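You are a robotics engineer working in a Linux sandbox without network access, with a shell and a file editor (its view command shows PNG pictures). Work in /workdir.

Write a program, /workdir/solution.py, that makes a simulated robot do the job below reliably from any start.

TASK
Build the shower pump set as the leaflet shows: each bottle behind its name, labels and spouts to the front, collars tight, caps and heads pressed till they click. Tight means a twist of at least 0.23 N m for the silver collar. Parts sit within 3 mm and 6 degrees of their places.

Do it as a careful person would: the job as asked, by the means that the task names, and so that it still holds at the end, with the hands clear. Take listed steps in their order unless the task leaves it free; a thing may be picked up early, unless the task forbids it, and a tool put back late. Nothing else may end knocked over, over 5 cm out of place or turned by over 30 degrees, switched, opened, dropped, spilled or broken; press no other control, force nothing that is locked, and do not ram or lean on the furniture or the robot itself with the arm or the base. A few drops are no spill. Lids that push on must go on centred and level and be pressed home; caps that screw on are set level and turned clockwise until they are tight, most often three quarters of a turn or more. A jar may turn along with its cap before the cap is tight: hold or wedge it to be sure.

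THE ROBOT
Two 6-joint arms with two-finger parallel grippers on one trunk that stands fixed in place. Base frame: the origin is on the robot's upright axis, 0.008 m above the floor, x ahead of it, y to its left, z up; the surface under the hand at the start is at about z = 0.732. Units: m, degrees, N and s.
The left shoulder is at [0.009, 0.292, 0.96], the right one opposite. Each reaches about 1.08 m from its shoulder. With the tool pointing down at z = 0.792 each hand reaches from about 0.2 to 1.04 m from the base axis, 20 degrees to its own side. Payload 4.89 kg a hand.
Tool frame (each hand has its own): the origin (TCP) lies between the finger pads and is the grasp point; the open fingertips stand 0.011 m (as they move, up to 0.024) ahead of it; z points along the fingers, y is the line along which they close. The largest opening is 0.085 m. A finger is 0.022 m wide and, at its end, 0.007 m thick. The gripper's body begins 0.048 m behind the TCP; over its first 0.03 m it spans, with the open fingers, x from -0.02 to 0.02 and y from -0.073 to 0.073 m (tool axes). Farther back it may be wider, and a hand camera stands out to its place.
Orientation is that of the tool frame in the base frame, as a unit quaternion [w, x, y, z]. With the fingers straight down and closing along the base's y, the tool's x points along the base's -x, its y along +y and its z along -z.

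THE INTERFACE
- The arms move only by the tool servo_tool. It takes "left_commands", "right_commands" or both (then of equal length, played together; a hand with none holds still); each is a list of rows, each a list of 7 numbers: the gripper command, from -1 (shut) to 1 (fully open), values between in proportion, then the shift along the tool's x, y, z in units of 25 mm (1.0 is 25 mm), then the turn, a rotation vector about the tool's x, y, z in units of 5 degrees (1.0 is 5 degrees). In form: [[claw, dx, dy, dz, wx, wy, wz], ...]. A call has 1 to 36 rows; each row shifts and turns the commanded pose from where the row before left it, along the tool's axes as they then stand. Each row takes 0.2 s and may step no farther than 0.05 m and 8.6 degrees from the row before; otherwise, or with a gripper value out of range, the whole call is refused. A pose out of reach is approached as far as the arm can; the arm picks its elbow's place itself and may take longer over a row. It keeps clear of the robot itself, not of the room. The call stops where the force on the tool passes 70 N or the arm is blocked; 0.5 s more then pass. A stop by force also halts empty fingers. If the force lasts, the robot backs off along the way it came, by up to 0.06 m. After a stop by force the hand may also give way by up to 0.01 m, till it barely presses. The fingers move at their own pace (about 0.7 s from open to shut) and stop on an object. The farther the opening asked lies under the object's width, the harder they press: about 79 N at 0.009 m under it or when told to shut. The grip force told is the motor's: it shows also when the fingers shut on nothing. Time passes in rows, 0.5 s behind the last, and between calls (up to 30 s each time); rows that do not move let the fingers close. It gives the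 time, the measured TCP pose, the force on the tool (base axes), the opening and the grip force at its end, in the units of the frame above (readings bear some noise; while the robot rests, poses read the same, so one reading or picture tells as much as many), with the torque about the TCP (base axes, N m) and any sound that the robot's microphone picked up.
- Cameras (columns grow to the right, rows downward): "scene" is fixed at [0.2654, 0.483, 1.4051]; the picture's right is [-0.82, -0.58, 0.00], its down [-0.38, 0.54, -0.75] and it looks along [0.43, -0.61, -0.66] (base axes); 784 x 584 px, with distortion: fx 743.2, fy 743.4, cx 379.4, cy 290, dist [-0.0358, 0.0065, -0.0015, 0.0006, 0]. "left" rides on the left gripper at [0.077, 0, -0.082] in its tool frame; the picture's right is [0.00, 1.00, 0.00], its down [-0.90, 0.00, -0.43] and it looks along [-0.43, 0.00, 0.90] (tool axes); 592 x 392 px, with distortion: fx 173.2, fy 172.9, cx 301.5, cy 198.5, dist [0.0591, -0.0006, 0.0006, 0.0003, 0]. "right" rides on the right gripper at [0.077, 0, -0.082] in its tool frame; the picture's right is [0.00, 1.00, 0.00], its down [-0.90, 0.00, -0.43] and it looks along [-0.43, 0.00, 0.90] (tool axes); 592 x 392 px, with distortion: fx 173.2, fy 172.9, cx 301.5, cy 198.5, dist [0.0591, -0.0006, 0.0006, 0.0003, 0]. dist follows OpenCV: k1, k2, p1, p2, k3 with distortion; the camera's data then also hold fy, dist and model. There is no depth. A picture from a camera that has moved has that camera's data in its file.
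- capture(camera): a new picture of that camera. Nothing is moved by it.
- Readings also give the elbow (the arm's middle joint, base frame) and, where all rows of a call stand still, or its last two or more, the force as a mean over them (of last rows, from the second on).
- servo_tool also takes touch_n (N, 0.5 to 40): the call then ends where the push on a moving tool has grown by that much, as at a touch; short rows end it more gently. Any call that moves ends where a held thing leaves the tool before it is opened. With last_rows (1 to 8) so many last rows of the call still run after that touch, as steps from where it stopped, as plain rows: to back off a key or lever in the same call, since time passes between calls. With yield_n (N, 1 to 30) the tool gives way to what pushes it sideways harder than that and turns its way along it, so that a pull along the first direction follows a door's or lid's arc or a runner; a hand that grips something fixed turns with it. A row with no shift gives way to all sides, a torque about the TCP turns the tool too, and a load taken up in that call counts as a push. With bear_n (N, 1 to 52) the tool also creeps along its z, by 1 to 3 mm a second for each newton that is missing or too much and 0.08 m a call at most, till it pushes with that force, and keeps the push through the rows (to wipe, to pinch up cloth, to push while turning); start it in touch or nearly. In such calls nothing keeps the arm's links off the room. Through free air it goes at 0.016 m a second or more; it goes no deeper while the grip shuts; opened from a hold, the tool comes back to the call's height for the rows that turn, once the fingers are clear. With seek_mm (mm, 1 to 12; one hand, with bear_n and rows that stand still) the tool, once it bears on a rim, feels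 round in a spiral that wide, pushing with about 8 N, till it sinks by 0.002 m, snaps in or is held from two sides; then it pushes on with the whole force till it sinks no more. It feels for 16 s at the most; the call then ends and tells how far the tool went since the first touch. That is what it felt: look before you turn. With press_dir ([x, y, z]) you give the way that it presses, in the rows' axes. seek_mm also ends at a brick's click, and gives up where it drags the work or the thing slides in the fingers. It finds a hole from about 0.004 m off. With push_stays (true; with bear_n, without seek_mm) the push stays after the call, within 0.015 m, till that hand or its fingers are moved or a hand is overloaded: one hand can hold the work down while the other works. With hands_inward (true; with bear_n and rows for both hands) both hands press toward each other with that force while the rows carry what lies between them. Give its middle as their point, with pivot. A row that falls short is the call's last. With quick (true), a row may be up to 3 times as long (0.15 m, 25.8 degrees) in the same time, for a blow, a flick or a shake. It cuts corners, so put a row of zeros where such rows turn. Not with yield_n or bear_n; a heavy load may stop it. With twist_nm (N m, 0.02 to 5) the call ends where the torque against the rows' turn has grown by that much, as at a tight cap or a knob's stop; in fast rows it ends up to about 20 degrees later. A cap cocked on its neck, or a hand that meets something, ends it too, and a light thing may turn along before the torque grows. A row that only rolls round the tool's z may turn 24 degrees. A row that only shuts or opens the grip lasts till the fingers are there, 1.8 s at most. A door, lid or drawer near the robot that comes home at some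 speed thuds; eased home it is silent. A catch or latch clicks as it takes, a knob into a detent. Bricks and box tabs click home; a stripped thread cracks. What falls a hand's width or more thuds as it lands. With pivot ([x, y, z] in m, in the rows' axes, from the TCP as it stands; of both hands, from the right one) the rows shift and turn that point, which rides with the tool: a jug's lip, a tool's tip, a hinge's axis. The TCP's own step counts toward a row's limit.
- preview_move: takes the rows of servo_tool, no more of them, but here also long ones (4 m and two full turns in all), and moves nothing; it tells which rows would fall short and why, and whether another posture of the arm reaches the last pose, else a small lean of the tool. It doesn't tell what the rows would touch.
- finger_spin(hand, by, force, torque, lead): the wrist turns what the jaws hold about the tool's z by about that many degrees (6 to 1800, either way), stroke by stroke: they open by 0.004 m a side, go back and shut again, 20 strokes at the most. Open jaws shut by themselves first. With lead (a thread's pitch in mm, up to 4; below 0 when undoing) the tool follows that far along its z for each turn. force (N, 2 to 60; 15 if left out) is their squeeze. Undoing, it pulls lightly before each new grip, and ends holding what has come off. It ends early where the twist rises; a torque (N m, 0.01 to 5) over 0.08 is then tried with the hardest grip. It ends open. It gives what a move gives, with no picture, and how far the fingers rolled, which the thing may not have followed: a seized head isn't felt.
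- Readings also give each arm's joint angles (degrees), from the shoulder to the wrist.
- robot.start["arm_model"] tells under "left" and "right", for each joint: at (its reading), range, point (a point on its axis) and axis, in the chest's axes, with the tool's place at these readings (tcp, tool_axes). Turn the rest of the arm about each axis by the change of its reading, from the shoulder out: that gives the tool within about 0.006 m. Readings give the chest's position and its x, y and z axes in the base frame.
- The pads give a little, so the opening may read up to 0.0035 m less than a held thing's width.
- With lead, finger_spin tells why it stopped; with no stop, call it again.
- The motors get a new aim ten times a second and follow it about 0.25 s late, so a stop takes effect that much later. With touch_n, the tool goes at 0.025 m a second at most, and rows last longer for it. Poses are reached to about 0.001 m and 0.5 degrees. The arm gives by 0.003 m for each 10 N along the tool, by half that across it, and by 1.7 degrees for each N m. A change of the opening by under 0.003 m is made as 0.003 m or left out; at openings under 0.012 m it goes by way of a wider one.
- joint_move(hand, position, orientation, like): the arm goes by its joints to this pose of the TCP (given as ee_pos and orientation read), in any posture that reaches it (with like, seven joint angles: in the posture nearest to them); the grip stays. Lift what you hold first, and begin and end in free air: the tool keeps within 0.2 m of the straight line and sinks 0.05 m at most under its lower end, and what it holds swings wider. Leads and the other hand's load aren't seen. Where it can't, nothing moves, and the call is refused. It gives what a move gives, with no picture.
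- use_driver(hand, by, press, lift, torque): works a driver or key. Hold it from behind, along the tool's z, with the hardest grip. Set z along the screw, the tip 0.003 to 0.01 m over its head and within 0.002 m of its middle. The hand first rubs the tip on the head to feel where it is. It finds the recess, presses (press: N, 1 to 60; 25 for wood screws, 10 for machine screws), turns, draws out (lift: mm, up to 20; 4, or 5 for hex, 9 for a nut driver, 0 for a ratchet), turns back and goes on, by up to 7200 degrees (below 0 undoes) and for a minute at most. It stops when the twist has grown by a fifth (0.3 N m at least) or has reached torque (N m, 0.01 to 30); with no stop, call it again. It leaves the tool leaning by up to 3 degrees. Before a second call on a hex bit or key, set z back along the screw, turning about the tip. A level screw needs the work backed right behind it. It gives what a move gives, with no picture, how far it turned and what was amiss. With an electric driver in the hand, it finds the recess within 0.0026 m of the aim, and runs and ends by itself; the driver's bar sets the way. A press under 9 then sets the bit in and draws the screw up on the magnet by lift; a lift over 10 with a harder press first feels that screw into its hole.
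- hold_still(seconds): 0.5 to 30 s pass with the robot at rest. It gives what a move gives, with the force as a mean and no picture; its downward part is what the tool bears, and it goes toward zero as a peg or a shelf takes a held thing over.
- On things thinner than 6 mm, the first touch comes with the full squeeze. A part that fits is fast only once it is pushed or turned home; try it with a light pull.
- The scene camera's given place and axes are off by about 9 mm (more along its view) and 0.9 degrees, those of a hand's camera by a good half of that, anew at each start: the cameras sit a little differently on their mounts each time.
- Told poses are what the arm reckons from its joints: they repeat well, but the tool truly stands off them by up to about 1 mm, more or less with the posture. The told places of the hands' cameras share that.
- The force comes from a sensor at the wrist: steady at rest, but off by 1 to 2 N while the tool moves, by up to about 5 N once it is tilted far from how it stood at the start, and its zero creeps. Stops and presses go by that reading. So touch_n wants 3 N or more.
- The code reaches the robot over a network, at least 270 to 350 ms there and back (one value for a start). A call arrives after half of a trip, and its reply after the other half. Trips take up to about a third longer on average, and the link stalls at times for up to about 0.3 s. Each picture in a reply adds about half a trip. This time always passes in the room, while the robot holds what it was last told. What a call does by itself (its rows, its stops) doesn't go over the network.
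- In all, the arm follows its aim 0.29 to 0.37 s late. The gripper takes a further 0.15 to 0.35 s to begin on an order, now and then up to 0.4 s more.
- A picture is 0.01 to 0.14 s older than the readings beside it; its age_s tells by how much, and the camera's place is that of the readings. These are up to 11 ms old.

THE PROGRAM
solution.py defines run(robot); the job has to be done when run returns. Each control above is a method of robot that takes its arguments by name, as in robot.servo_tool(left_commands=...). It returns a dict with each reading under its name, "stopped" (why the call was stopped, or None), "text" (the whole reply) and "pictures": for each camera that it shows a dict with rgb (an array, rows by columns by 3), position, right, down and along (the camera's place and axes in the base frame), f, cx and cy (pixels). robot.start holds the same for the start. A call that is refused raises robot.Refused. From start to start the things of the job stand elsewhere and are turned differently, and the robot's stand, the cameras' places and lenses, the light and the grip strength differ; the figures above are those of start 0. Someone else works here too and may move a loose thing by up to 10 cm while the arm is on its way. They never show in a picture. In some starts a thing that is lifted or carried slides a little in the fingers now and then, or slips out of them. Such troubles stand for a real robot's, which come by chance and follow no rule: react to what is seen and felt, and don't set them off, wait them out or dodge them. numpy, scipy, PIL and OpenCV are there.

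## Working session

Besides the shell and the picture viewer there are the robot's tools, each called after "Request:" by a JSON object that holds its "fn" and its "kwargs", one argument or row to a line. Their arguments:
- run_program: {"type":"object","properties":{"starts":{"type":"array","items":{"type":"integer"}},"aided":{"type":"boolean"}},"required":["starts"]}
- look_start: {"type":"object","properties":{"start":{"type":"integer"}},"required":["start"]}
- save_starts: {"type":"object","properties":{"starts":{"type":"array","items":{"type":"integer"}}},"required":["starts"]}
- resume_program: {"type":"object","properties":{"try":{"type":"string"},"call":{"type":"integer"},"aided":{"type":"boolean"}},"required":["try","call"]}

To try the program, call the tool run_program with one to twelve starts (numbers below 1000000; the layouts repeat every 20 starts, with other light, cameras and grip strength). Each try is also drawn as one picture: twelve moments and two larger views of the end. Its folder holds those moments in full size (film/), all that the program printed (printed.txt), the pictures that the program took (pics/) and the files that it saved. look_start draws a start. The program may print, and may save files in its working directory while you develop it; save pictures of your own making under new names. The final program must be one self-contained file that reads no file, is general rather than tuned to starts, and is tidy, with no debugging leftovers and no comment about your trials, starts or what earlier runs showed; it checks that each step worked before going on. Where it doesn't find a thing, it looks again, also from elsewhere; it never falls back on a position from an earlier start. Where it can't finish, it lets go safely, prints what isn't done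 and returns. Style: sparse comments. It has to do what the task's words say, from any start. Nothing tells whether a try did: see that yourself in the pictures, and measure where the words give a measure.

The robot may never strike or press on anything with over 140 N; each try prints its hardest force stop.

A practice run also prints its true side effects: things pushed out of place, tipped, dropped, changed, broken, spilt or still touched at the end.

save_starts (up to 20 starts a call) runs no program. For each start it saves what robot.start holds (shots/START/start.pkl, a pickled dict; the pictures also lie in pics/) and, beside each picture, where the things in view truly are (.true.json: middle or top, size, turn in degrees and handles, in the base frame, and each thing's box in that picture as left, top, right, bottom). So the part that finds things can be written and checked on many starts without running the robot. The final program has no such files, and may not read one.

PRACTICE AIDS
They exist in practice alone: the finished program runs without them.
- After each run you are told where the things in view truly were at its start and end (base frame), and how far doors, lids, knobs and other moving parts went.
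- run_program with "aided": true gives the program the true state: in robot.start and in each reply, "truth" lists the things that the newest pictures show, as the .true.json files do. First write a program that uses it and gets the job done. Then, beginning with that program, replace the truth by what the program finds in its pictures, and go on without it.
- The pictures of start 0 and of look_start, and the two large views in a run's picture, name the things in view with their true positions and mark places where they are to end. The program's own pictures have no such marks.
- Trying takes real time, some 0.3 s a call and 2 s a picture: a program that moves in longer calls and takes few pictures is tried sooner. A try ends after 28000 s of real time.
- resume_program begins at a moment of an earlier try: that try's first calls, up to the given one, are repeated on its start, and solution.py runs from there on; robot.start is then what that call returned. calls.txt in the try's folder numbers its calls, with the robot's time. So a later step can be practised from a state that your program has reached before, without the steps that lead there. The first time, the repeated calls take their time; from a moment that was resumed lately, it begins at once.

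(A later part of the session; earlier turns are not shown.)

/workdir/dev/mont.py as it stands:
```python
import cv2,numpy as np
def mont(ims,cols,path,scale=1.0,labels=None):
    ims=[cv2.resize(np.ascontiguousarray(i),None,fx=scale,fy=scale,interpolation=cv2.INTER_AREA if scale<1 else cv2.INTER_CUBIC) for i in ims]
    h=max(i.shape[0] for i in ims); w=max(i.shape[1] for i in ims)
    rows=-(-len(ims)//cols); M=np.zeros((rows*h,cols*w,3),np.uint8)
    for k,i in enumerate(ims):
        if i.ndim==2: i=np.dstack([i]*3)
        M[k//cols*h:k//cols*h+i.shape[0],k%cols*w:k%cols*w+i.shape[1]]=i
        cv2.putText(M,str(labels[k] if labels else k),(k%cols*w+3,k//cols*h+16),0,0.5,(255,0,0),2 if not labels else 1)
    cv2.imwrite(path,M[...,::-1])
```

```bash
cd /workdir && sed -n 1,420p src/e_job.py
```

```text
# The job

# Where parts go, in the leaflet's order and in mm from the stand: their heights when set on and when home,
# how far above the first they meet their seat, and the turns that they may have.
Seat = collections.namedtuple('Seat', 'xs y rest home entry yaws', defaults=(range(0, 360, 30),))
SEATS = {
    'tray': Seat((0,), RECESS_Y, 14, 14, 4, (0, 180)),
    'grate': Seat((0,), RECESS_Y, 18, 18, 12.5, (0, 180)),
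    'bottle': Seat(SLOT_X, ROW_Y, 14, 14, 22),
    'plate': Seat((0,), ROW_Y, 114, 114, 24, (0, 180)),
    'cap': Seat(POST_X, ROW_Y, 125.5, 124, 9),
    'pump': Seat(SLOT_X, ROW_Y, 137.5, 137.5, 28),
    'collar': Seat(SLOT_X, ROW_Y, 137, 127.8, 29),
    'head': Seat(SLOT_X, ROW_Y, 173, 166.5, 3, (0,)),
}
LARGE_THINGS = dict(stand=1, plate=1, grate=1, tray=1)
OTHER_THINGS = dict(rack=1, bottle=3, head=3, collar=3, cap=2)
LOOKOUTS = ((0.52, -0.03, 0), (0.52, 0.14, 80), (0.76, 0.14, 80), (0.78, -0.02, 0), (0.76, -0.2, -80), (0.52, -0.2, -80))
TABLE_AREA = (0.25, 1.1, -0.7, 0.55)
SEEN = 0.33
TIGHT_NM = 0.36
SNAPS = ('cap', 'head')


def level(pose, z):
    return Pose([*pose.p[:2], z], turn(pose.yaw))


class Job:
    def __init__(self, robot):
        self.robot, self.readings = robot, dict(robot.start, sounds=[])
        self.arms = [Arm(robot, name, self.readings) for name in SIDES]
        self.steps = [(kind, slot) for kind, seat in SEATS.items() for slot in range(len(seat.xs))]
        self.things, self.built, self.homes = [], [], {}
        self.table = self.scale = self.edge = self.stand = None
        self.thread = 1000

    # Finding things

    def tour(self, back=0.0):
        """Pictures of the whole table from both hands."""
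        views = []
        for arm in self.arms:
            arm.opening = WIDE
            if self.edge:
                self.park(arm)
        for x, y, yaw in LOOKOUTS:
            rows = [arm.rows(arm.leg(arm.pose, upright([x - back, y + 0.22 * arm.side, 1.02], yaw))) for arm in self.arms]
            count = max(map(len, rows))
            left, right = (own + [arm.row()] * (count - len(own)) for arm, own in zip(self.arms, rows))
            for k in range(0, count, 36):
                self.readings.update(self.robot.servo_tool(left_commands=left[k:k + 36], right_commands=right[k:k + 36]))
                if self.readings['stopped']:
                    raise Trouble(self.readings['stopped'])
            views += [arm.look() for arm in self.arms]
        return views

    def survey(self, back):
        views = self.tour(back)
        by_hand = [[view for view in views if view.mount is arm.mount] for arm in self.arms]
        for own in by_hand:
            fit_mount(own, spread(3, 3, 3, 0.4, 0.4, 0.4))
        overhead = Overhead(views, TABLE_AREA)
        self.table = max(np.arange(0.72, 0.78, 0.004), key=lambda z: (abs(overhead.edges(z)) ** 4).sum()) - 0.009
        self.scale = max(np.arange(0.88, 1.13, 0.02), key=lambda scale: sum(
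            overhead.search(Thing(kind, Pose(self.table * UP), scale), 1)[0][0] for kind in ('plate', 'tray')))
        leaflet = Thing('leaflet', *straight_edge(views, (0.78, 1.12, -0.65, 0.55), self.table, np.arange(1, 1.21, 0.05)))
        for wanted in (LARGE_THINGS, LARGE_THINGS | OTHER_THINGS):
            self.things = [leaflet]
            for kind, count in wanted.items():
                self.discover(kind, count, overhead)
            self.table, self.stand = calibrate(self.things[1:], views, self.table), self.things[1]
            self.scale, self.built = self.stand.scale, [self.stand]
            overhead.levels.clear()
        for own in by_hand:
            fit_mount(own, spread(1, 1, 1))
        for hole in self.rack_holes():
            pump = Thing('pump', hole, self.scale)
            pump.pose = fit([pump], views, self.things, spread(2, 2))[1]
            self.things.append(pump)
        self.edge = straight_edge(views, (0.2, 0.55, -0.55, 0.55), self.table, [1.6])[0]
        for view in views:
            note_colours(self.things, view)

    def discover(self, kind, count, overhead):
        for shown, pose in sightings([Thing(kind, Pose(self.table * UP), self.scale)], overhead, self.things, 2 * count + 4):
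            thing = Thing(kind, pose, self.scale)
            if shown > SEEN and not any(thing.overlaps(other) for other in self.things):
                self.things.append(thing)
                if len(self.loose(kind)) == count:
                    return
        raise Trouble(f'a {kind} was not found')

    def rack_holes(self):
        return [self.loose('rack')[0].pose @ Pose(np.array([x, 0, RACK_TOP]) * MM * self.scale) for x in RACK_X]

    def loose(self, kind):
        return [thing for thing in self.things if thing.kind == kind and thing not in self.built]

    def group(self, thing):
        return list(self.built) if thing is self.stand else [thing]

    def besides(self, group):
        return [thing for thing in self.things if thing not in group]

    def track(self, thing, views):
        """Brings a thing's pose up to date, searching round it if need be; returns whether it was seen."""
        group = self.group(thing)
        shown, pose = fit(group, views, self.things, spread(2, 2, yaw=2 * thing.shows_turn), Pose(thing.pose.p))
        if shown < 0.6:
            low, high = thing.corners.min(0) - 0.16, thing.corners.max(0) + 0.16
            overhead = Overhead(views, (low[0], high[0], low[1], high[1]))
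            for elsewhere, new in sightings(group, overhead, self.besides(group), 4)[:1]:
                if elsewhere > max(shown + 0.15, SEEN + 0.07):
                    shown, pose = elsewhere, new
                    forget_label(thing)
        if shown > SEEN:
            place(group, pose)
        return shown > SEEN

    def look(self, arm):
        """A picture from the hand; things that are plainly no longer in their places are sought in it."""
        view = arm.look()
        for thing in self.besides(self.built + arm.load):
            near = np.linalg.norm(thing.pose.p - view.camera.p) < 0.38
            if near and thing.kind != 'leaflet' and not thing.lost and not propped(thing, self.table):
                found = match(thing, view, self.things)
                if len(found.points) > 0.7 * len(thing.edges(view.camera.p)[0]) and found.hits < 0.12 * found.weight.sum():
                    self.track(thing, [view])
        note_colours(self.things, view)
        return view

    def look_round(self, spot, height):
        """Three pictures of a spot from different sides."""
        arm = min(self.arms, key=lambda arm: np.linalg.norm(arm.base - spot) - len(arm.load))
        if not arm.load:
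            arm.opening = 0.06
        clutter, views = Clutter(self.besides(arm.load), self.table), []
        points = np.vstack([*hand_points(arm.opening), arm.pose.to_local(cloud(arm.load))])
        for yaw in (-80, 0, 80):
            for back in np.arange(0, 0.4, 0.03):
                tool = upright([*(spot + back * unit(arm.base - spot))[:2], self.table + height], yaw)
                tool = tool.raised(clutter.rise(tool.to_world(points)))
                if arm.strain(tool, 0.02) < np.inf:
                    self.travel(arm, tool)
                    views.append(self.look(arm))
                    break
        return views

    def locate(self, thing):
        """Seeks a lost thing round where it last was, then all over the table, and checks each find from close by."""
        group, spot, thing.lost = self.group(thing), thing.middle, True
        others, size = self.besides(group), np.ptp(thing.shape.corners, axis=0).max()
        perches = self.rack_holes() * (thing.kind == 'pump') + [self.stand.pose @ self.seat(*self.steps[0])] * (thing.kind in self.steps[0])
        perches = [pose for pose in perches if all(np.linalg.norm(pose.p - other.pose.p) > 0.01 for other in others if other.kind == thing.kind)]

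        def finds(views, centre, reach):
            area = (centre[0] - reach, centre[0] + reach, centre[1] - reach, centre[1] + reach) if reach < 1 else TABLE_AREA
            near = [pose for pose in perches if np.linalg.norm((pose.p - centre)[:2]) < reach]
            return views and landings(group, views, others, self.table, area, near)

        guess, checked = thing.resting(spot, turn(thing.pose.yaw), self.table), []
        for reach in (0.25, 1):
            place(group, guess)
            views = self.look_round(spot, 0.24) if reach < 1 else self.tour()
            for shown, pose in finds(views, spot, reach)[:6]:
                place(group, pose)
                if shown < SEEN - 0.08 or any(np.linalg.norm(thing.middle - middle) < 0.02 for middle in checked):
                    continue
                checked.append(thing.middle)
                close = self.look_round(thing.middle, min(0.06 + size, 0.18))
                for shown, pose in finds(close, thing.middle, 0.03 + size)[:1]:
                    log(f'  LOCATE {thing.kind} {shown:.2f} tilt {pose.tilt:.0f} at {(pose.p*1e3).round()} views {[v.n for v in close]}')
                    if shown > SEEN + 0.04:
                        place(group, pose)
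                        thing.lost, thing.fallen = False, pose.tilt > 30
                        forget_label(thing)
                        for view in views + close:
                            note_colours(self.things, view)
                        return
        place(group, guess)
        raise Trouble(f'the {thing.kind} was not found')

    def find(self, arm, thing):
        """Brings a thing's pose up to date; returns the hand's last picture."""
        view = self.look(arm)
        if self.track(thing, [view]):
            return view
        self.locate(thing)
        return self.look(arm)

    # Handling things

    def park(self, arm):
        rest = upright([0.38, 0.62 * arm.side, 1.08], 0)
        if np.linalg.norm(arm.pose.p - rest.p) > 0.05:
            arm.servo(arm.rows(route(arm, rest, Clutter(self.besides(arm.load), self.table), rest.p[2], 1)))

    def travel(self, arm, end):
        for other in self.arms:
            if other is not arm:
                self.park(other)
        heavy = self.stand in arm.load
        short = np.linalg.norm((end.p - arm.pose.p)[:2]) < 0.02
        cruise = end.p[2] if heavy or short else self.table + 0.17
        arm.servo(arm.rows(route(arm, end, Clutter(self.besides(arm.load), self.table), cruise, 0.5 if heavy else 1)))

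    def efforts(self, things):
        """A function for what it costs an arm to hold one of these things, by a grasp, at a pose."""
        everything = Clutter(self.things, self.table)
        around = {thing: Clutter(self.besides(self.group(thing)), self.table) for thing in things}
        fingers, body = hand_points(gape(things[0]))
        outline = things[0].pose.to_local(cloud(self.group(things[0])))

        @functools.cache
        def access(thing, pose, grasp):
            tool = pose @ grasp
            cost = (everything if pose is thing.pose else around[thing]).crowding(tool.to_world(body) - 2 * MM * UP)
            if self.on_stand(thing, pose):
                facing = tool.R[:, 1] @ self.stand.pose.R[:, 0]
                cost += 2 * (1 - abs(facing)) + 0.5 * (1 + facing)
            else:
                cost += around[thing].crowding(tool.to_world(fingers))
            return cost, tool, around[thing].rise(np.r_[tool.to_world(np.r_[fingers, body]), pose.to_world(outline)])

        def effort(arm, thing, grasp, pose):
            if arm.strain(pose @ grasp, 0) == np.inf:
                return np.inf
            cost, tool, rise = access(thing, pose, grasp)
            return cost + arm.strain(tool, rise) + around[thing].crowding(arm.bulk(tool) - 10 * MM * UP)

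        return effort

    def plan(self, things, goals):
        """The best arm, thing, grasp and goal, given the (cost, pose) goals for each thing and grasp."""
        effort, options = self.efforts(things), []
        for thing, arm in itertools.product(things, self.arms):
            for lean, grasp in fallen_grasps(thing) if thing.fallen else grasps(thing):
                first = lean + effort(arm, thing, grasp, thing.pose)
                for cost, goal in goals(thing, grasp) if first < np.inf else ():
                    options.append((first + cost + np.linalg.norm(goal.p - thing.pose.p), (arm, thing, grasp, goal)))
        return cheapest(options, lambda option: effort(*option))

    def on_stand(self, thing, pose):
        return thing is not self.stand and (abs(self.stand.to_local(pose.p)[:2]) < (0.125, 0.066)).all()

    def hover(self, arm, thing, pose, grasp):
        """The tool's pose where it and the thing are just clear above a place."""
        group, tool = self.group(thing), pose @ grasp
        points = np.r_[tool.to_world(np.vstack(hand_points(gape(thing)))), pose.to_world(thing.pose.to_local(cloud(group)))]
        return tool.raised(min(Clutter(self.besides(group), self.table).rise(points), arm.posture(tool)[0]))

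    def pick(self, arm, thing, grasp):
        """Grips a thing; returns False if it is no longer where the grasp was planned."""
        tool = thing.pose @ grasp
        arm.opening = gape(thing)
        clear = Clutter(self.things, self.table).rise(tool.to_world(np.vstack(hand_points(arm.opening))))
        self.travel(arm, tool.raised(min(max(clear, self.table + 0.17 - tool.p[2]), arm.posture(tool)[0])))
        self.find(arm, thing)
        tool = thing.pose @ grasp
        if np.linalg.norm((tool.p - arm.pose.p)[:2]) > 0.01 or np.linalg.norm(tool.R - arm.pose.R) > 0.16:
            return False
        arm.go(tool.raised(min(clear, arm.pose.p[2] - tool.p[2])))
        if arm.feel(tool, 5 * MM) and arm.pose.p[2] > tool.p[2] + 2 * MM:
            arm.go(arm.pose.raised(HEADWAY))
            raise Trouble(f'the hand met something on its way to the {thing.kind}')
        self.track(thing, [arm.look()])
        if np.linalg.norm((thing.pose @ grasp).p - tool.p) > 0.004:
            return False
        arm.grip(width(thing) - grip_on(thing).squeeze * MM)
        if arm.read('finger_force') < 4:
            arm.grip(arm.opening - 3 * MM)
        if arm.read('finger_force') < 4 or not -5 * MM < arm.read('finger_gap') - width(thing) < 2 * MM:
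            arm.grip(gape(thing))
            raise Trouble(f'the {thing.kind} was not gripped')
        arm.load = self.group(thing)
        if not self.on_stand(thing, thing.pose):
            self.homes[thing] = thing.pose
        twist = wrap(tool_yaw(arm.pose) - tool_yaw(thing.pose @ grasp)) * (len(grip_on(thing).yaws) == 2)
        across = arm.pose.R[:, 1]
        place(arm.load, Pose(thing.pose.p + across * (across @ (arm.pose.p - (thing.pose @ grasp).p)), turn(twist) @ thing.pose.R))
        return True

    def release(self, arm):
        thing = arm.load[0]
        arm.load = []
        arm.grip(gape(thing) - 2 * MM)
        self.withdraw(arm)

    def withdraw(self, arm):
        clear = Clutter(self.things, self.table).rise(arm.pose.to_world(np.vstack(hand_points(arm.opening))))
        arm.go(arm.pose.raised(max(min(clear, arm.posture(arm.pose)[0]), 0)), 0.5)

    def held_at(self, arm, view):
        """The tool's pose in the frame of what it holds, as the picture shows it."""
        pads = Pose(arm.pose.to_world((fingertip(arm.read('finger_gap')) - 8 * MM) * UP), turn(tool_yaw(arm.pose)))
        spin = 1.0 * arm.load[0].shows_turn
        firm = fit(arm.load, [view], self.things, spread(0.7, 0.3, 0.3, 0.3, 0.7, spin), pads)
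        slid = fit(arm.load, [view], self.things, spread(4, 0.3, 4, 0.3, 6, 4 * spin), pads)
        place(arm.load, slid[1] if slid[0] > max(firm[0] + 0.15, 0.42) else firm[1])
        return arm.load[0].pose.inverse() @ arm.pose

    def set_down(self, arm, goal):
        thing = arm.load[0]
        self.travel(arm, self.hover(arm, thing, goal, thing.pose.inverse() @ arm.pose))
        tool = goal @ self.held_at(arm, self.look(arm))
        if thing.kind != 'pump' and any(Thing(thing.kind, goal, self.scale).overlaps(other) for other in self.besides(arm.load)):
            raise Trouble(f'the place for the {thing.kind} is taken')
        arm.go(tool.raised(arm.pose.p[2] - tool.p[2] - 5 * MM))
        if arm.feel(tool.raised(8 * MM), 5 * MM):
            raise Trouble(f'the {thing.kind} met something on its way down')
        arm.feel(tool.raised(-4 * MM), 2 * MM)
        place(arm.load, goal)
        self.release(arm)

    def relocate(self, thing):
        """Brings a thing to a roomy spot that both arms reach."""
        for _ in range(4):
            spots = free_spots(thing, self.besides(self.group(thing)), self.edge, self.arms)
            if not spots or spots[0][1] is thing.pose:
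                return
            choice = self.plan([thing], lambda *_: [spot for spot in spots if spot[1] is not thing.pose])
            if not choice:
                raise Trouble(f'the {thing.kind} cannot be reached')
            arm, _, grasp, goal = choice
            if self.pick(arm, thing, grasp):
                self.set_down(arm, goal)
                self.find(arm, thing)
                return

    def right(self, thing):
        """Gives a fallen part a quarter turn towards standing, or else makes room for that."""
        spots = free_spots(thing, self.besides([thing]), self.edge, self.arms)[:20]
        effort, fingers = self.efforts([thing]), hand_points(width(thing))[0]
        leaning = [grasp for _, grasp in fallen_grasps(thing) if rolled(thing, grasp) is not None]
        if thing.kind == 'pump':
            leaning = [grasp for grasp in leaning if grasp.tilt > 125]

        def places(R):
            for (cost, spot), yaw in itertools.product(spots, range(0, 360, 45)):
                yield cost, thing.resting(spot.p, turn(yaw) @ R, self.table)

        def turned(_, grasp):
            R = rolled(thing, grasp)
            if R is None or thing.kind == 'pump':
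                return []
            dip = max(2 * MM - (thing.resting(UP, R, 0) @ grasp).to_world(fingers)[:, 2].min(), 0)
            return [(cost, pose.raised(dip)) for cost, pose in places(R)]

        choice = self.plan([thing], turned)
        if not choice:
            handy = [(cost + min(effort(arm, thing, grasp, pose) for arm in self.arms for grasp in leaning), pose)
                     for cost, pose in places(thing.pose.R)]
            choice = self.plan([thing], lambda *_: handy)
        if not choice:
            self.make_room(thing)
        elif self.pick(*choice[:3]):
            self.set_down(choice[0], choice[3])
            self.locate(thing)

    def make_room(self, thing):
        def distance(other):
            return np.linalg.norm((cloud([other]) - thing.middle)[:, :2], axis=1).min()

        movable = [other for other in self.besides(self.built[1:] + [thing]) if other.kind in GRIPS and other.kind != 'pump']
        if distance(min(movable, key=distance)) > 0.12:
            raise Trouble(f'the {thing.kind} cannot be reached')
        self.relocate(min(movable, key=distance))

    # Fitting parts

    def seat(self, kind, slot, yaw=0):
        seat = SEATS[kind]
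        return Pose(np.array([seat.xs[slot], seat.y, seat.rest]) * MM * self.scale, turn(yaw))

    def sight(self, view, kind, seat):
        """Where a part has to go, going by the stand and by the part that it sits on."""
        place(self.built, level(self.stand.pose, self.table))
        shown, pose = fit(self.built, [view], self.things, spread(2, 2, 1, 0.2, 0.2, 1), self.stand.pose @ seat)
        if shown < SEEN - 0.08:
            raise Trouble('the stand is not where it was')
        place(self.built, pose)
        goal = pose @ seat
        kinds = dict(pump=['bottle'], collar=['pump'], head=['pump', 'collar']).get(kind, [])
        below = [part for part in self.built if part.kind in kinds and np.linalg.norm((part.pose.p - goal.p)[:2]) < 0.01]
        if below:
            support = fit(below, [view], self.things, spread(0.7, 0.7, 0, 0.2, 0.2, 0.3), goal)[1]
            goal.p = support.to_world(support.to_local(goal.p) * UP)
        return goal

    def insert(self, arm, part, seat):
        entry = SEATS[part.kind].entry * MM * self.scale
        for _ in range(3):
            self.travel(arm, self.hover(arm, part, self.stand.pose @ seat, part.pose.inverse() @ arm.pose))
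            view = self.find(arm, self.stand)
            grasp = self.held_at(arm, view)
            if np.linalg.norm(((self.stand.pose @ seat @ grasp).p - arm.pose.p)[:2]) < 0.012:
                break
        tool = self.sight(view, part.kind, seat) @ grasp
        ready = entry + 11 * MM
        arm.go(tool.raised(max(arm.pose.p[2] - tool.p[2] - 8 * MM, ready)))
        if arm.pose.p[2] > tool.p[2] + ready + 4 * MM and arm.feel(tool.raised(ready), 5 * MM):
            raise Trouble(f'the {part.kind} met something above its seat')
        for attempt in range(9):
            view = self.look(arm)
            grasp = self.held_at(arm, view)
            tool = self.sight(view, part.kind, seat).shifted(turn(137 * attempt)[0] * 0.7 * MM * attempt ** 0.5) @ grasp
            if arm.span(arm.pose, Pose([*tool.p[:2], arm.pose.p[2]], tool.R)) > 0.1:
                arm.go(tool.raised(ready))
            arm.align(tool, grasp.inverse().p)
            arm.feel(arm.pose.raised(tool.p[2] - arm.pose.p[2] - 4 * MM))
            if 2 * MM < arm.pose.p[2] - tool.p[2] < entry - 3 * MM:
                arm.feel(arm.pose.raised(tool.p[2] - arm.pose.p[2] - 6 * MM), force=12)
            if arm.pose.p[2] - tool.p[2] < 2 * MM:
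                if part.kind not in SNAPS or self.push(arm, part) or arm.pose.p[2] < tool.p[2] - 5 * MM:
                    return
            arm.go(tool.raised(ready))
        raise Trouble(f'the {part.kind} does not go into its seat')
```

```bash
cd /workdir && sed -n '421,$p' src/e_job.py
```

```text
    def tighten(self, arm, collar):
        """Screws a collar down in strokes, slowly near the end, until the wrist feels the twist."""
        arm.load, turned, sunk, snug, twist = [], 0, 0.0, False, 0.0
        square = upright(collar.to_world(GRIPS['collar'].z * MM * UP), tool_yaw(arm.pose)).raised(fingertip(width(collar)))
        if np.linalg.norm((square.p - arm.pose.p) * (1, 1, 0.5)) > 1.5 * MM or arm.pose.tilt < 178:
            arm.grip(gape(collar))
            arm.go(square)
        idle, top = arm.read('ft_torque')[2], arm.pose.p[2]
        arm.grip(width(collar) - 10 * MM)
        while twist < TIGHT_NM and turned < 2200:
            room, before = arm.posture(arm.pose)[2] + 160, arm.pose.p[2]
            if room < 20 - 18 * snug:
                arm.servo([arm.row(-4 * MM * UP)])
                arm.grip(gape(collar) - 3 * MM)
                arm.servo([arm.row((before - top + sunk) * UP)] + [arm.row(degrees=(room - 320) / 16 * UP)] * 16)
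                arm.grip(width(collar) - 10 * MM)
                continue
            if snug:
                arm.servo([arm.row(degrees=0.7 * UP)] * 2, bear_n=10)
            else:
                free = self.thread - 150 - turned
                step, span = (10, min(room - 10, free)) if free > 10 else (3, min(room - 10, 108))
                snug = arm.servo([arm.row(degrees=step * UP)] * int(span / step), bear_n=10, twist_nm=0.2)
            turned += room - 160 - arm.posture(arm.pose)[2] + snug * 20
            sunk += before - arm.pose.p[2]
            twist = arm.read('ft_torque')[2] - idle
            snug = snug or twist > 0.15
        arm.servo([arm.row(-4 * MM * UP)])
        log(f'  TIGHT {twist:.2f} turned {turned:.0f} sunk {sunk*1e3:.1f}')
        tight = twist >= TIGHT_NM and sunk > (SEATS['collar'].rest - SEATS['collar'].home - 3.5) * MM * self.scale
        if not tight:
            self.readings.update(self.robot.finger_spin(hand=arm.name, by=-min(turned + 90, 1500), force=40, lead=-3, torque=1))
        arm.grip(gape(collar) - 3 * MM)
        self.withdraw(arm)
        if not tight:
            raise Trouble('the collar did not screw down')
        self.thread = turned

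    @property
    def clicked(self):
        return 'snap' in str(self.readings['sounds'])

    def push(self, arm, part):
        """Bears down harder and harder until the part clicks or the hand has gone too far; returns whether it clicked."""
        seat, down = SEATS[part.kind], -UP @ arm.pose.R
        idle, floor, force = arm.read('contact_force')[2], arm.pose.p[2] - (seat.rest - seat.home + 4) * MM, 0
        for _ in range(10):
            if self.clicked or force > 56 or arm.pose.p[2] < floor:
                break
            arm.servo([arm.row(down * GIVE * min(59 - force, 14) / 3)] * 3)
            force = arm.read('contact_force')[2] - idle
        arm.servo([arm.row(-down * GIVE * force / 2)] * 2)
        log(f'  PUSH {part.kind} {force:.0f} {self.clicked}')
        return self.clicked

    def press(self, arm, part):
        top = [*part.pose.p[:2], part.corners[:, 2].max() + fingertip(0)]
        options = [(5 * (other is not arm) + abs(yaw) / 90, (other, upright(top, tool_yaw(arm.pose) + yaw)))
                   for other in self.arms for yaw in (0, 90, -90)]
        arm, tool = cheapest(options, lambda option: option[0].strain(option[1], 0.03)) or options[0][1]
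        arm.grip(0)
        self.travel(arm, tool.raised(HEADWAY))
        arm.align(tool, fingertip(0) * UP)
        arm.feel(arm.pose.raised(tool.p[2] - arm.pose.p[2] - 8 * MM))
        self.push(arm, part)
        arm.go(arm.pose.raised(0.03))
        if not self.clicked:
            raise Trouble(f'the {part.kind} did not click')

    def inspect(self, arm, part, seat):
        view = self.look(arm)
        goal = self.sight(view, part.kind, seat)
        part.pose = level(part.pose, goal.p[2])
        shown, part.pose = fit([part], [view], self.things, spread(1.5, 1.5, 0.5, 0.3, 0.3, 2 * part.shows_turn))
        off = goal.inverse() @ part.pose
        if shown < SEEN - 0.1 or np.linalg.norm(off.p) > 3 * MM or part.shows_turn and abs(off.yaw) > 4.5:
            if not self.clicked:
                part.lost = shown < SEEN - 0.1
                raise Trouble(f'the {part.kind} does not sit right')
            off = Pose()
        part.pose = goal @ level(off, 0)

    def check_label(self, bottle, front):
        if not bottle.colours[front]:
            self.look_round(bottle.middle - 0.14 * self.stand.pose.R[:, 1], 0.2)
        if label_turn(bottle) != front:
            raise Trouble('the label is not at the front')

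    def parts_for(self, kind, slot):
        if kind != 'bottle':
            return self.loose(kind)
        bottles = sorted((thing for thing in self.things if thing.kind == kind), key=lambda bottle: -np.median(bottle.colours['body']))
        names = [self.stand.colours[name] for name in range(3)]
        warmth = [np.median(name) for name in names] if all(names) else [1, 0, -1]
        return [bottles[sum(other > warmth[slot] for other in warmth)]]

    def install(self, kind, slot):
        def goals(part, _):
            yaws = [label_turn(part)] if kind == 'bottle' else SEATS[kind].yaws
            return [(0, self.stand.pose @ self.seat(kind, slot, yaw)) for yaw in yaws]

        if (kind, slot) == ('bottle', 0) or propped(self.stand, self.table):
            self.relocate(self.stand)
        for attempt in range(6):
            parts = self.parts_for(kind, slot)
            ready = [part for part in parts if not part.fallen] or parts * (kind == 'pump')
            choice = ready and self.plan(ready, goals)
            if choice:
                break
            if parts[0].fallen:
                self.right(parts[0])
            else:
                self.relocate(parts[0] if attempt % 2 and kind != 'pump' else self.stand)
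        else:
            raise Trouble(f'no arm can bring the {kind} to its place')
        arm, part, grasp, goal = choice
        seat = self.stand.pose.inverse() @ goal
        if not self.pick(arm, part, grasp):
            raise Trouble(f'the {kind} has moved')
        self.readings['sounds'].clear()
        self.insert(arm, part, seat)
        home = seat.raised((SEATS[kind].home - SEATS[kind].rest) * MM * self.scale)
        if kind == 'collar':
            self.tighten(arm, part)
            part.pose = self.sight(self.look(arm), kind, home)
        else:
            self.release(arm)
            part.fallen = False
            self.inspect(arm, part, home if self.clicked else seat)
        if kind == 'bottle':
            self.check_label(part, round(seat.yaw) % 360)
        if kind in SNAPS and not self.clicked:
            self.press(arm, part)
            part.pose = part.pose.raised(home.p[2] - seat.p[2])
        self.built.append(part)

    def put_back(self, arm):
        if arm.load:
            self.set_down(arm, self.homes[arm.load[0]])

    def let_go(self, arm):
        if arm.load:
            arm.feel(arm.pose.raised(self.table - arm.pose.p[2]))
            self.release(arm)

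    def persist(self, action, attempts):
        for attempt in range(attempts):
            try:
                for arm in self.arms:
                    self.put_back(arm)
                for thing in self.things:
                    if thing.lost:
                        self.locate(thing)
                return action(attempt)
            except Trouble as trouble:
                print(f'Trying again: {trouble}.')
                last = trouble
        raise last

    def work(self):
        if not self.built:
            self.persist(lambda attempt: self.survey(0.04 * attempt), 3)
        while self.steps:
            self.persist(lambda _: self.install(*self.steps[0]), 8)
            self.steps.pop(0)


def run(robot):
    job = Job(robot)
    try:
        job.work()
    except (Trouble, robot.Refused) as trouble:
        print(f'Stopped: {trouble}. Not fitted:', ', '.join(f'{kind} {slot + 1}' for kind, slot in job.steps))
    for arm, step in itertools.product(job.arms, (job.put_back, job.let_go)):
        with contextlib.suppress(Trouble, robot.Refused):
            step(arm)
    for arm in job.arms:
        with contextlib.suppress(Trouble, robot.Refused):
            job.park(arm)
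```

```bash
cd /workdir && cat dev/debug.py && cat build.py && cat dev/ed.py && cat dev/lg.sh && ls dev runs | head -150
```

```text
# ---- practice harness ----
import pickle, sys, time, base64, traceback
LOG = open('log.txt', 'w'); FITS = []; VIEWS = []; STATES = {}; TRUTH = {}; EXTRA = []; STATE = None; HOOK = None
def log(*a): print(*a, file=LOG, flush=True)
def mm(v): return ' '.join(f'{x*1e3:.1f}' for x in v)
def snap(t): return (t.kind, t.pose.p.copy(), t.pose.R.copy(), t.scale)
class Done(Exception): pass
class Spy:
    def __init__(s, r): s.r, s.start, s.Refused, s.n = r, r.start, r.Refused, 0
    def capture(s, **k):
        s.n += 1; r = s.r.capture(**k); TRUTH[s.n] = r.get('truth'); return r
    def __getattr__(s, name):
        def call(**k):
            r = getattr(s.r, name)(**k); s.n += 1
            h = 'left' if 'left_commands' in k else 'right'; q = r[h + '_orientation']; rows = k.get(h + '_commands', [[0]])
            R = Rotation.from_quat(np.roll(q, -1)).as_matrix()
            log(f"   #{s.n} t{r['t']:.0f} {h[0]} {sys._getframe(2).f_code.co_name} n{len(rows)} g{(rows[-1][0]+1)*42.5:.0f}", *[f'{a}={b}' for a, b in k.items() if 'comm' not in a], '->', mm(r[h + '_ee_pos']),
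                f'y{wrap(tool_yaw(Pose(R=R))):.1f}', 'F', *r[h + '_contact_force'], 'T', r[h + '_ft_torque'][2], f"gap {r[h+'_finger_gap']*1e3:.1f}/{r[h+'_finger_force']:.0f}", (r['stopped'] or '')[:70], r.get('heard') or '')
            return r
        return call
_look = Arm.look
def look(s):
    v = _look(s); v.n = s.robot.n
    VIEWS.append(dict(n=v.n, hand=s.name, tool=(v.tool.p, v.tool.R), gap=float(v.gap), told=(v.told.p, v.told.R), focal=v.focal, centre=v.centre, dist=v.dist, mount=s.mount, png=cv2.imencode('.png', v.rgb)[1]))
    return v
Arm.look = look
_fit = fit
def fit(group, views, others, slack, frame=None):
    shown, pose = _fit(group, views, others, slack, frame); who = sys._getframe(1).f_code.co_name
    if len(views) < 3:
        FITS.append(dict(who=who, n=[v.n for v in views], group=[snap(t) for t in group], others=[snap(t) for t in others if t not in group], slack=slack, frame=frame and (frame.p, frame.R), shown=shown, pose=(pose.p, pose.R)))
        f = frame or group[0].pose; ch = pose @ group[0].pose.inverse(); T = turn(tool_yaw(views[-1].tool))
        if who != 'sightings' or shown > .3: log(f'  fit{len(FITS)-1} @{views[-1].n} {who} {group[0].kind} {shown:.2f} d', mm((ch.to_world(f.p) - f.p) @ T), 'r', mm(Rotation.from_matrix(ch.R).as_rotvec(degrees=True) @ T / 1e3))
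    return shown, pose
def traced(name):
    f = getattr(Job, name)
    def g(s, *a):
        if name == 'install':
            STATES[s.robot.n] = pickle.dumps(dict(things=[snap(t) + (dict(t.colours),) for t in s.things], built=[s.things.index(t) for t in s.built], steps=s.steps, table=s.table, scale=s.scale, edge=(s.edge.p, s.edge.R),
                homes={s.things.index(t): (p.p, p.R) for t, p in s.homes.items()}, mounts=[m.mount for m in s.arms], opening=[m.opening for m in s.arms]))
        log(('\n== ' if name == 'install' else ' ') + name, f'@{s.robot.n}', *[x.name if isinstance(x, Arm) else f'{x.kind} {mm(x.pose.p)} y{x.pose.yaw:.0f} t{x.pose.tilt:.0f}' if isinstance(x, Thing) else f'[{mm(x.p)} y{x.yaw:.0f} t{x.tilt:.0f}]' if isinstance(x, Pose) else x for x in a if not isinstance(x, (View, list))])
        try: r = f(s, *a)
        except Trouble as e:
            if name in ('install', 'survey'): log('TROUBLE', a, e); print(f'@{s.robot.n}', a, end=' ')
            raise
        if name == 'inspect':
            o = (s.stand.pose @ a[2]).inverse() @ a[1].pose; log('  OFF', a[1].kind, mm(a[2].R @ o.p), f'{o.yaw:.1f}')
        if name == 'survey': log(f'table {s.table:.4f} scale {s.scale:.3f}', *[f'\n  {t.kind} {mm(t.pose.p)} {t.pose.yaw:.0f}' for t in s.things])
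        return r
    setattr(Job, name, g)
for _n in 'survey install pick insert release tighten press inspect relocate set_down right locate review'.split():
    if hasattr(Job, _n): traced(_n)
_init = Job.__init__
def init(s, robot):
    _init(s, robot)
    if STATE:
        d = pickle.loads(base64.b64decode(STATE))
        for k, p, R, c, col in d['things']: s.things.append(Thing(k, Pose(p, R), c)); s.things[-1].colours.update(col)
        s.built = [s.things[i] for i in d['built']]; s.stand = s.built[0]; s.steps, s.table, s.scale, s.edge = d['steps'], d['table'], d['scale'], Pose(*d['edge'])
        s.homes = {s.things[i]: Pose(*p) for i, p in d['homes'].items()}
        for a, m, o in zip(s.arms, d['mounts'], d['opening']): a.mount[:] = m; a.opening = o
    if HOOK: HOOK(s)
Job.__init__ = init
_run = run
def run(robot):
    t0 = time.process_time()
    try: _run(Spy(robot))
    except Done: pass
    except Exception: log(traceback.format_exc()); raise
    finally:
        pickle.dump(dict(fits=FITS, views=VIEWS, states=STATES, truth=TRUTH, extra=EXTRA), open('dbg.pkl', 'wb')); log(f'cpu {time.process_time()-t0:.0f}')
# python build.py [final | RUN_DIR CALL] [hook.py]
import glob,sys,pickle,base64
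s=''.join(open(f).read() for f in sorted(glob.glob('/workdir/src/[a-z]_*.py'))); a=sys.argv[1:]
if a[:1]!=['final']:
    s+=open('/workdir/dev/debug.py').read()
    if a and a[-1].endswith('.py'): s+=open(a.pop()).read()
    if a: s+=f"STATE = {base64.b64encode(pickle.load(open(f'/workdir/runs/{a[0]}/dbg.pkl','rb'))['states'][int(a[1])])!r}\n"
else: s=''.join(l for l in s.splitlines(True) if not l.lstrip().startswith('log('))
compile(s,'solution.py','exec'); open('/workdir/solution.py','w').write(s)
def sub(f,a,b):
    import glob
    f=glob.glob(f'/workdir/src/{f}_*.py')[0] if len(f)==1 else f
    s=open(f).read(); assert s.count(a)==1,(f,a,s.count(a)); open(f,'w').write(s.replace(a,b))
def method(f,name,new,indent='    '):
    import glob,re
    f=glob.glob(f'/workdir/src/{f}_*.py')[0]; s=open(f).read()
    m=re.search(rf'^{indent}def {name}\(.*\n(?:(?:{indent}    .*)?\n)*?(?=\n*(?:{indent}\S|\S|\Z))',s,re.M); assert m,name
    open(f,'w').write(s[:m.start()]+new.lstrip('\n')+s[m.end():])
#!/bin/bash
# lg.sh RUN FROM TO : log lines between two call numbers
awk -v a=$2 -v b=$3 '{ if (match($0,/[#@][0-9]+/)) n=substr($0,RSTART+1,RLENGTH-1)+0; if (n>=a && n<=b && NF) print }' /workdir/runs/$1/log.txt | grep -v "${4:-sightings}" | sed 's/stopped in row \([0-9]*\) ([a-z]* hand): the /STOP\1 /; s/force on the tool changed.*/touch/; s/touch_n=5 //; s/^ *//' | cut -c1-150
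dev:
ba.py
cal.pkl
cal0.pkl
dbg.py
debug.py
det.pkl
draw.py
dry.py
dry_right.py
ed.py
edges.pkl
fit0.pkl
geo0.pkl
grip0.pkl
h_drops.py
h_seek.py
head0.pkl
lg.sh
lib0.py
load.py
mont.py
mounts.pkl
old_sift.py
ortho.py
phys1.py
phys2.py
phys_head.py
sol.py
survey1.py
t1.py
t_cal.py
t_cal2.py
t_det.py
t_dims.py
t_fit.py
t_hand.py
t_hand2.py
t_held.py
t_intr.py
t_lost.py
t_survey.py
tries.py

runs:
002_start0
003_start0
004_start0
005_start0
006_start0
007_start0
008_start0
009_start0
010_start0
011_start0
012_start0
013_start0
014_start0
015_start21
015_start22
015_start23
015_start25
015_start26
015_start27
015_start29
015_start31
015_start33
015_start34
015_start36
015_start39
016_start0
017_start20
017_start24
017_start28
017_start30
017_start32
017_start35
017_start37
017_start38
018_start20
018_start21
018_start26
018_start34
019_start41
019_start42
019_start43
019_start44
019_start45
019_start46
019_start47
019_start48
019_start49
019_start50
019_start51
019_start54
020_start60
020_start64
020_start68
020_start69
020_start71
020_start72
021_start60
021_start64
021_start68
021_start69
021_start71
021_start72
022_start44
022_start45
022_start46
022_start49
022_start50
022_start51
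022_start52
022_start53
022_start54
022_start55
022_start56
022_start57
023_start52
```

```bash
cd /workdir && cat dev/dbg.py && cat dev/load.py && cat dev/h_seek.py && cat dev/tries.py
```

```text
# python dev/dbg.py RUN fit-ids...   (before/after overlays)
from load import *
class Run:
    def __init__(s,name): s.d=pickle.load(open(f'/workdir/runs/{name}/dbg.pkl','rb')); s.fits=s.d['fits']; s.V={}
    def view(s,n):
        if n not in s.V:
            m=next(v for v in s.d['views'] if v['n']==n); v=View.__new__(View)
            v.rgb=cv2.imdecode(m['png'],1); v.mount=m['mount']; v.tool=Pose(*m['tool']); v.gap=m['gap']; v.told=Pose(*m['told']); v.focal,v.centre,v.dist=m['focal'],m['centre'],m['dist']; v.hand=m['hand']; v.n=n; s.V[n]=v
        return s.V[n]
    def case(s,i):
        f=s.fits[i]; T=lambda L:[Thing(k,Pose(p,R),c) for k,p,R,c in L]
        return T(f['group']),[s.view(n) for n in f['n']],T(f['others']),f['slack'],f['frame'] and Pose(*f['frame'])
    def show(s,i,r=None,size=420):
        g,V,o,_,fr=s.case(i); place(g,Pose(*s.fits[i]['pose'])); v=V[-1]
        if r is None: r=42 if g[0].kind in('cap','collar','head') else 70 if g[0].kind in('pump','bottle') else 210
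        return overlay(v,g,size//(2*r),(g[0].to_world(g[0].shape.middle*(g[0].kind!='pump')),r),o+g)
if __name__=='__main__':
    R=Run(sys.argv[1]); I=[a.split(':') for a in sys.argv[2:]]
    mont([R.show(*map(int,i)) for i in I],min(4,len(I)),'/workdir/pics/m.png',labels=[f"{i[0]} {R.fits[int(i[0])]['who']} {R.fits[int(i[0])]['shown']:.2f}" for i in I])
import glob,pickle,sys,types,numpy as np,cv2,time
sys.path.insert(0,'/workdir/dev')
from mont import mont
src=''.join(open(f).read() for f in sorted(glob.glob('/workdir/src/[a-z]_*.py')))
open('/workdir/dev/sol.py','w').write(src)
import sol
from sol import *
sol.log=lambda *a:None
STARTS=list(range(20,40))
def pics(s): return pickle.load(open(glob.glob(f'/workdir/runs/01[57]_start{s}/pics.pkl')[0],'rb'))
def views(P,mounts=None,gap=.085):
    mounts=mounts or {h:np.zeros(6) for h in SIDES}
    V=[View(p,mounts[p['cam']],Pose(*p['pose']),p.get('gap',gap)) for p in P]
    for v,p in zip(V,P): v.hand=p['cam']
    return V,mounts
KIND={'pump stand':'stand','black drip tray':'tray','drip grate':'grate','white pump':'pump','bamboo top plate':'plate','silver collar':'collar','black pump head':'head','post cap':'cap'}
def true_things(P):
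    T=[]
    for p in P:
        for t in p['truth']:
            if 'centre' in t and not any(u['name']==t['name'] and np.linalg.norm(np.subtract(u['centre'],t['centre']))<.004 for u in T): T.append(t)
    return T
def as_things(T,s=None):
    st=[t for t in T if t['name']=='pump stand']
    if s is None: s=(st[0]['size'][0]+st[0]['size'][1])/.382
    out=[]
    for t in T:
        k='bottle' if 'bottle' in t['name'] else KIND.get(t['name'])
        if not k: continue
        R=turn(t['yaw']); p=np.array([*t['centre'][:2],t['foot_top_z'][0]])
        if k=='head': p+=R[:,1]*.018*s
        if k=='pump': p[2]+=.11*s
        th=Thing(k,Pose(p,R),s); th.name=t['name']; out.append(th)
    return out,s,(st[0]['foot_top_z'][0] if st else None)
def overlay(v,things,k=2,crop=None,others=None):
    im=cv2.resize(v.rgb,None,fx=k,fy=k,interpolation=cv2.INTER_CUBIC)
    for t in things:
        m=match(t,v,things if others is None else others)
        if not len(m.points): continue
        good=(m.trust*np.exp(-.5*m.peaks**2)).max(1)>.4
        for (x,y),g in zip((v.project(m.points)+.5)*k-.5,good): cv2.circle(im,(int(x*16),int(y*16)),10 if k<4 else 16,(0,255,0) if g else (255,0,0),-1,cv2.LINE_AA,4)
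    if crop is not None:
        c,r=crop; x,y=((v.project(c)+.5)*k).astype(int); r*=k
        im=cv2.getRectSubPix(im,(2*r,2*r),(float(x)-.5,float(y)-.5))
    return im
def truth_cal(V,M,th,free=.5,rounds=(50,1,0,0)):
    n=len(th); sl=np.r_[np.tile(spread(free,free,0,0,0,free),n),np.tile(spread(4,4,4,.4,.4,.4),2),.002]; tot=np.zeros(len(sl))
    for search in rounds:
        ms=[];J=[]
        for v in V:
            v.__dict__.pop('open_area',None)
            for i,t in enumerate(th):
                m=match(t,v,th); r=np.zeros((len(m.points),len(sl))); r[:,6*i:6*i+6]=m.rates(t.pose); k=6*n+6*(v.hand=='right')
                r[:,k:k+6]=-m.rates(v.camera); r[:,-1]=(m.pull*(m.points-t.pose.p)).sum(1); ms.append(m);J.append(r)
        st=settle(ms,np.vstack(J)*sl,tot,min(search,1)); tot+=st; st=st*sl
        for i,t in enumerate(th): t.pose=t.pose.nudged(st[6*i:6*i+6]); t.scale*=1+st[-1]
        M['left']+=st[6*n:6*n+6];M['right']+=st[6*n+6:-1]
    return sum(m.hits for m in ms)/sum(m.weight.sum() for m in ms)
def geo0():
    P=pickle.load(open('/workdir/dev/geo0.pkl','rb'))[:33]; M,T=pickle.load(open('/workdir/dev/fit0.pkl','rb')); V,M=views(P,M)
    return [v for i,v in enumerate(V) if i not in(17,29,30)],M,[Thing(k,Pose(p,R),s) for k,p,R,s in T]
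def rect(v,t,o,ex,ey,x0,x1,y0,y1,res,tick=10):
    xs=np.arange(x0,x1,res); ys=np.arange(y1,y0,-res)
    X=t.to_world((np.array(o)+xs[None,:,None]*np.array(ex)+ys[:,None,None]*np.array(ey))*MM)
    im=cv2.remap(v.rgb,v.project(X).astype('f'),None,cv2.INTER_CUBIC); im=(255*(im/255.)**.75).astype(np.uint8)
    for a in range(int(np.ceil(x0/tick))*tick,int(x1),tick):
        x=int(round((a-x0)/res)); im[::6,x:x+1]=(255,0,255); cv2.putText(im,str(a),(x,im.shape[0]-3),0,.33,(255,255,0))
    for a in range(int(np.ceil(y0/tick))*tick,int(y1),tick):
        y=int(round((y1-a)/res)); im[y:y+1,::6]=(255,0,255); cv2.putText(im,str(a),(0,y),0,.33,(255,255,0))
    return im
def side(v,t,r,z0,z1,res,o=(0,0,0),tick=10):
    d=t.to_local(v.camera.p)-np.array(o)*MM; return rect(v,t,o,unit(np.array([-d[1],d[0],0])),UP,-r,r,z0,z1,res,tick)
def insert(s, arm, part, seat):
    entry = SEATS[part.kind].entry * MM * s.scale
    s.travel(arm, s.hover(arm, part, s.stand.pose @ seat, part.pose.inverse() @ arm.pose))
    view = s.find(arm, s.stand); grasp = s.held_at(arm, view); tool = s.sight(view, part.kind, seat) @ grasp
    arm.go(tool.raised(entry+.011))
    view = s.look(arm); grasp = s.held_at(arm, view); tool = s.sight(view, part.kind, seat) @ grasp
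    T=turn(tool_yaw(tool))
    def rel(): return mm((arm.pose.p-tool.p)@T)
    def touch(dx,dy):
        t=tool.shifted(T@np.array([dx,dy,0])*MM); arm.go(t.raised(entry+.007)); arm.align(t,grasp.inverse().p); arm.feel(arm.pose.raised(t.p[2]-arm.pose.p[2]-.004))
    def up(): arm.go(arm.pose.raised(tool.p[2]+entry+.007-arm.pose.p[2]))
    if part.kind=='head':
        for dx,dy in ((0,0),(1,0),(2,0),(3,0),(-1,0),(-2,0),(-3,0),(0,1.5),(0,-1.5),(0,2.5),(0,-2.5)):
            touch(dx,dy); a=rel(); arm.servo([arm.row(UP*GIVE*12/3)]*3)
            print(dx,dy,'|',a,'|',rel(),arm.read('contact_force')[2]); up()
    for dx,dy in ((3,1),(0,0),(-2,-2.5)):
        touch(dx,dy); a=rel(); t0=s.readings['t']
        arm.servo([arm.row()]*3,bear_n=10,seek_mm=4,press_dir=(-UP@arm.pose.R).tolist())
        print('seek',dx,dy,'|',a,'|',rel(),f"{s.readings['t']-t0:.1f}s",arm.read('contact_force'),s.readings['stopped']); up()
        view = s.look(arm); grasp = s.held_at(arm, view); new = s.sight(view, part.kind, seat) @ grasp; print('  moved',mm((new.p-tool.p)@T)); tool=new
    raise Done
Job.insert=insert
# insertion attempts per part
import sys,glob,re
for d in sorted(glob.glob(f'/workdir/runs/{sys.argv[1]}*')):
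    out=[]
    for b in open(d+'/log.txt').read().split('\n insert ')[1:]:
        k=b.split()[2]; b=re.split(r'\n (?:release|tighten) |\nTROUBLE',b)[0]
        n=len(re.findall(r'sight stand',b))-1; out.append(k[:2]+str(n) if n!=1 else '.')
    print(d[-6:],' '.join(out))
```

```bash
cd /workdir && grep -n "TROUBLE\|LOCATE" runs/022_start50/log.txt | cut -c1-170; cat runs/022_start50/printed.txt | head -30; ls runs/022_start50
```

```text
109:TROUBLE ('tray', 0) the tray does not go into its seat
212:TROUBLE ('bottle', 0) the part slipped out
220:  LOCATE bottle 0.76 tilt 90 at [902. 322. 773.] views [143, 145, 147]
250:  LOCATE bottle 0.78 tilt 90 at [555. 296. 773.] views [169, 171, 173]
262:TROUBLE ('bottle', 0) a pose was out of reach
287:TROUBLE ('bottle', 0) a pose was out of reach
312:TROUBLE ('bottle', 0) a pose was out of reach
323:  LOCATE bottle 0.74 tilt 90 at [650. 396. 773.] views [221, 223, 225]
337:TROUBLE ('bottle', 0) the part slipped out
345:  LOCATE bottle 0.75 tilt 90 at [439. 369. 773.] views [240, 242, 244]
378:  LOCATE bottle 0.80 tilt 90 at [455. 372. 773.] views [269, 271, 273]
413:TROUBLE ('bottle', 0) the bottle was not found
@73 ('tray', 0) Trying again: the tray does not go into its seat.
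@135 ('bottle', 0) Trying again: the part slipped out.
@181 ('bottle', 0) Trying again: a pose was out of reach.
@196 ('bottle', 0) Trying again: a pose was out of reach.
@211 ('bottle', 0) Trying again: a pose was out of reach.
Trying again: the part slipped out.
@232 ('bottle', 0) Trying again: the part slipped out.
@319 ('bottle', 0) Trying again: the bottle was not found.
Trying again: the bottle was not found.
Stopped: the bottle was not found. Not fitted: bottle 1, bottle 2, bottle 3, plate 1, cap 1, cap 2, pump 1, pump 2, pump 3, collar 1, collar 2, collar 3, head 1, head 2, head 3
calls.txt
dbg.pkl
film
film.png
log.txt
pics
printed.txt
solution.py
```

```bash
cd /workdir && for r in 022_start49 022_start57 022_start44 022_start55; do echo $r; grep -n "TROUBLE\|LOCATE" runs/$r/log.txt | cut -c1-150; done
```

```text
022_start49
119:TROUBLE ('tray', 0) the tray does not go into its seat
212:TROUBLE ('tray', 0) the tray does not go into its seat
223:  LOCATE tray 0.65 tilt 0 at [499. -80. 743.] views [157, 159, 161]
270:TROUBLE ('grate', 0) the part slipped out
279:  LOCATE grate 0.71 tilt 0 at [ 475. -212.  742.] views [199, 201, 203]
360:TROUBLE ('bottle', 1) the part slipped out
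368:  LOCATE bottle 0.62 tilt 90 at [776. 121. 766.] views [254, 256, 258]
403:TROUBLE ('bottle', 1) the part slipped out
412:  LOCATE bottle 0.57 tilt 90 at [782. 115. 766.] views [290, 292, 294]
451:  LOCATE bottle 0.18 tilt 0 at [ 496. -143.  743.] views [338, 340, 342]
452:TROUBLE ('bottle', 1) the bottle was not found
468:  LOCATE bottle 0.14 tilt 90 at [ 437. -245.  766.] views [370, 372, 374]
476:  LOCATE bottle 0.21 tilt 0 at [579. -58. 743.] views [382, 384, 386]
488:  LOCATE bottle 0.15 tilt 0 at [ 497. -142.  743.] views [408, 410, 412]
504:  LOCATE bottle 0.14 tilt 0 at [ 496. -143.  743.] views [440, 442, 444]
520:  LOCATE bottle 0.13 tilt 90 at [ 435. -245.  766.] views [472, 474, 476]
524:  LOCATE bottle 0.26 tilt 90 at [ 929. -290.  766.] views [478, 480, 482]
540:  LOCATE bottle 0.14 tilt 90 at [ 437. -245.  766.] views [510, 512, 514]
022_start57
158:TROUBLE ('bottle', 0) the label is not at the front
201:  LOCATE bottle 0.51 tilt 0 at [ 495. -133.  760.] views [143, 145, 147]
202:TROUBLE ('bottle', 0) the bottle has moved
217:TROUBLE ('bottle', 0) the part slipped out
226:  LOCATE stand 0.48 tilt 0 at [ 439. -174.  747.] views [166, 168, 170]
269:TROUBLE ('bottle', 0) the bottle was not found
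022_start44
119:TROUBLE ('tray', 0) the tray does not go into its seat
022_start55
```

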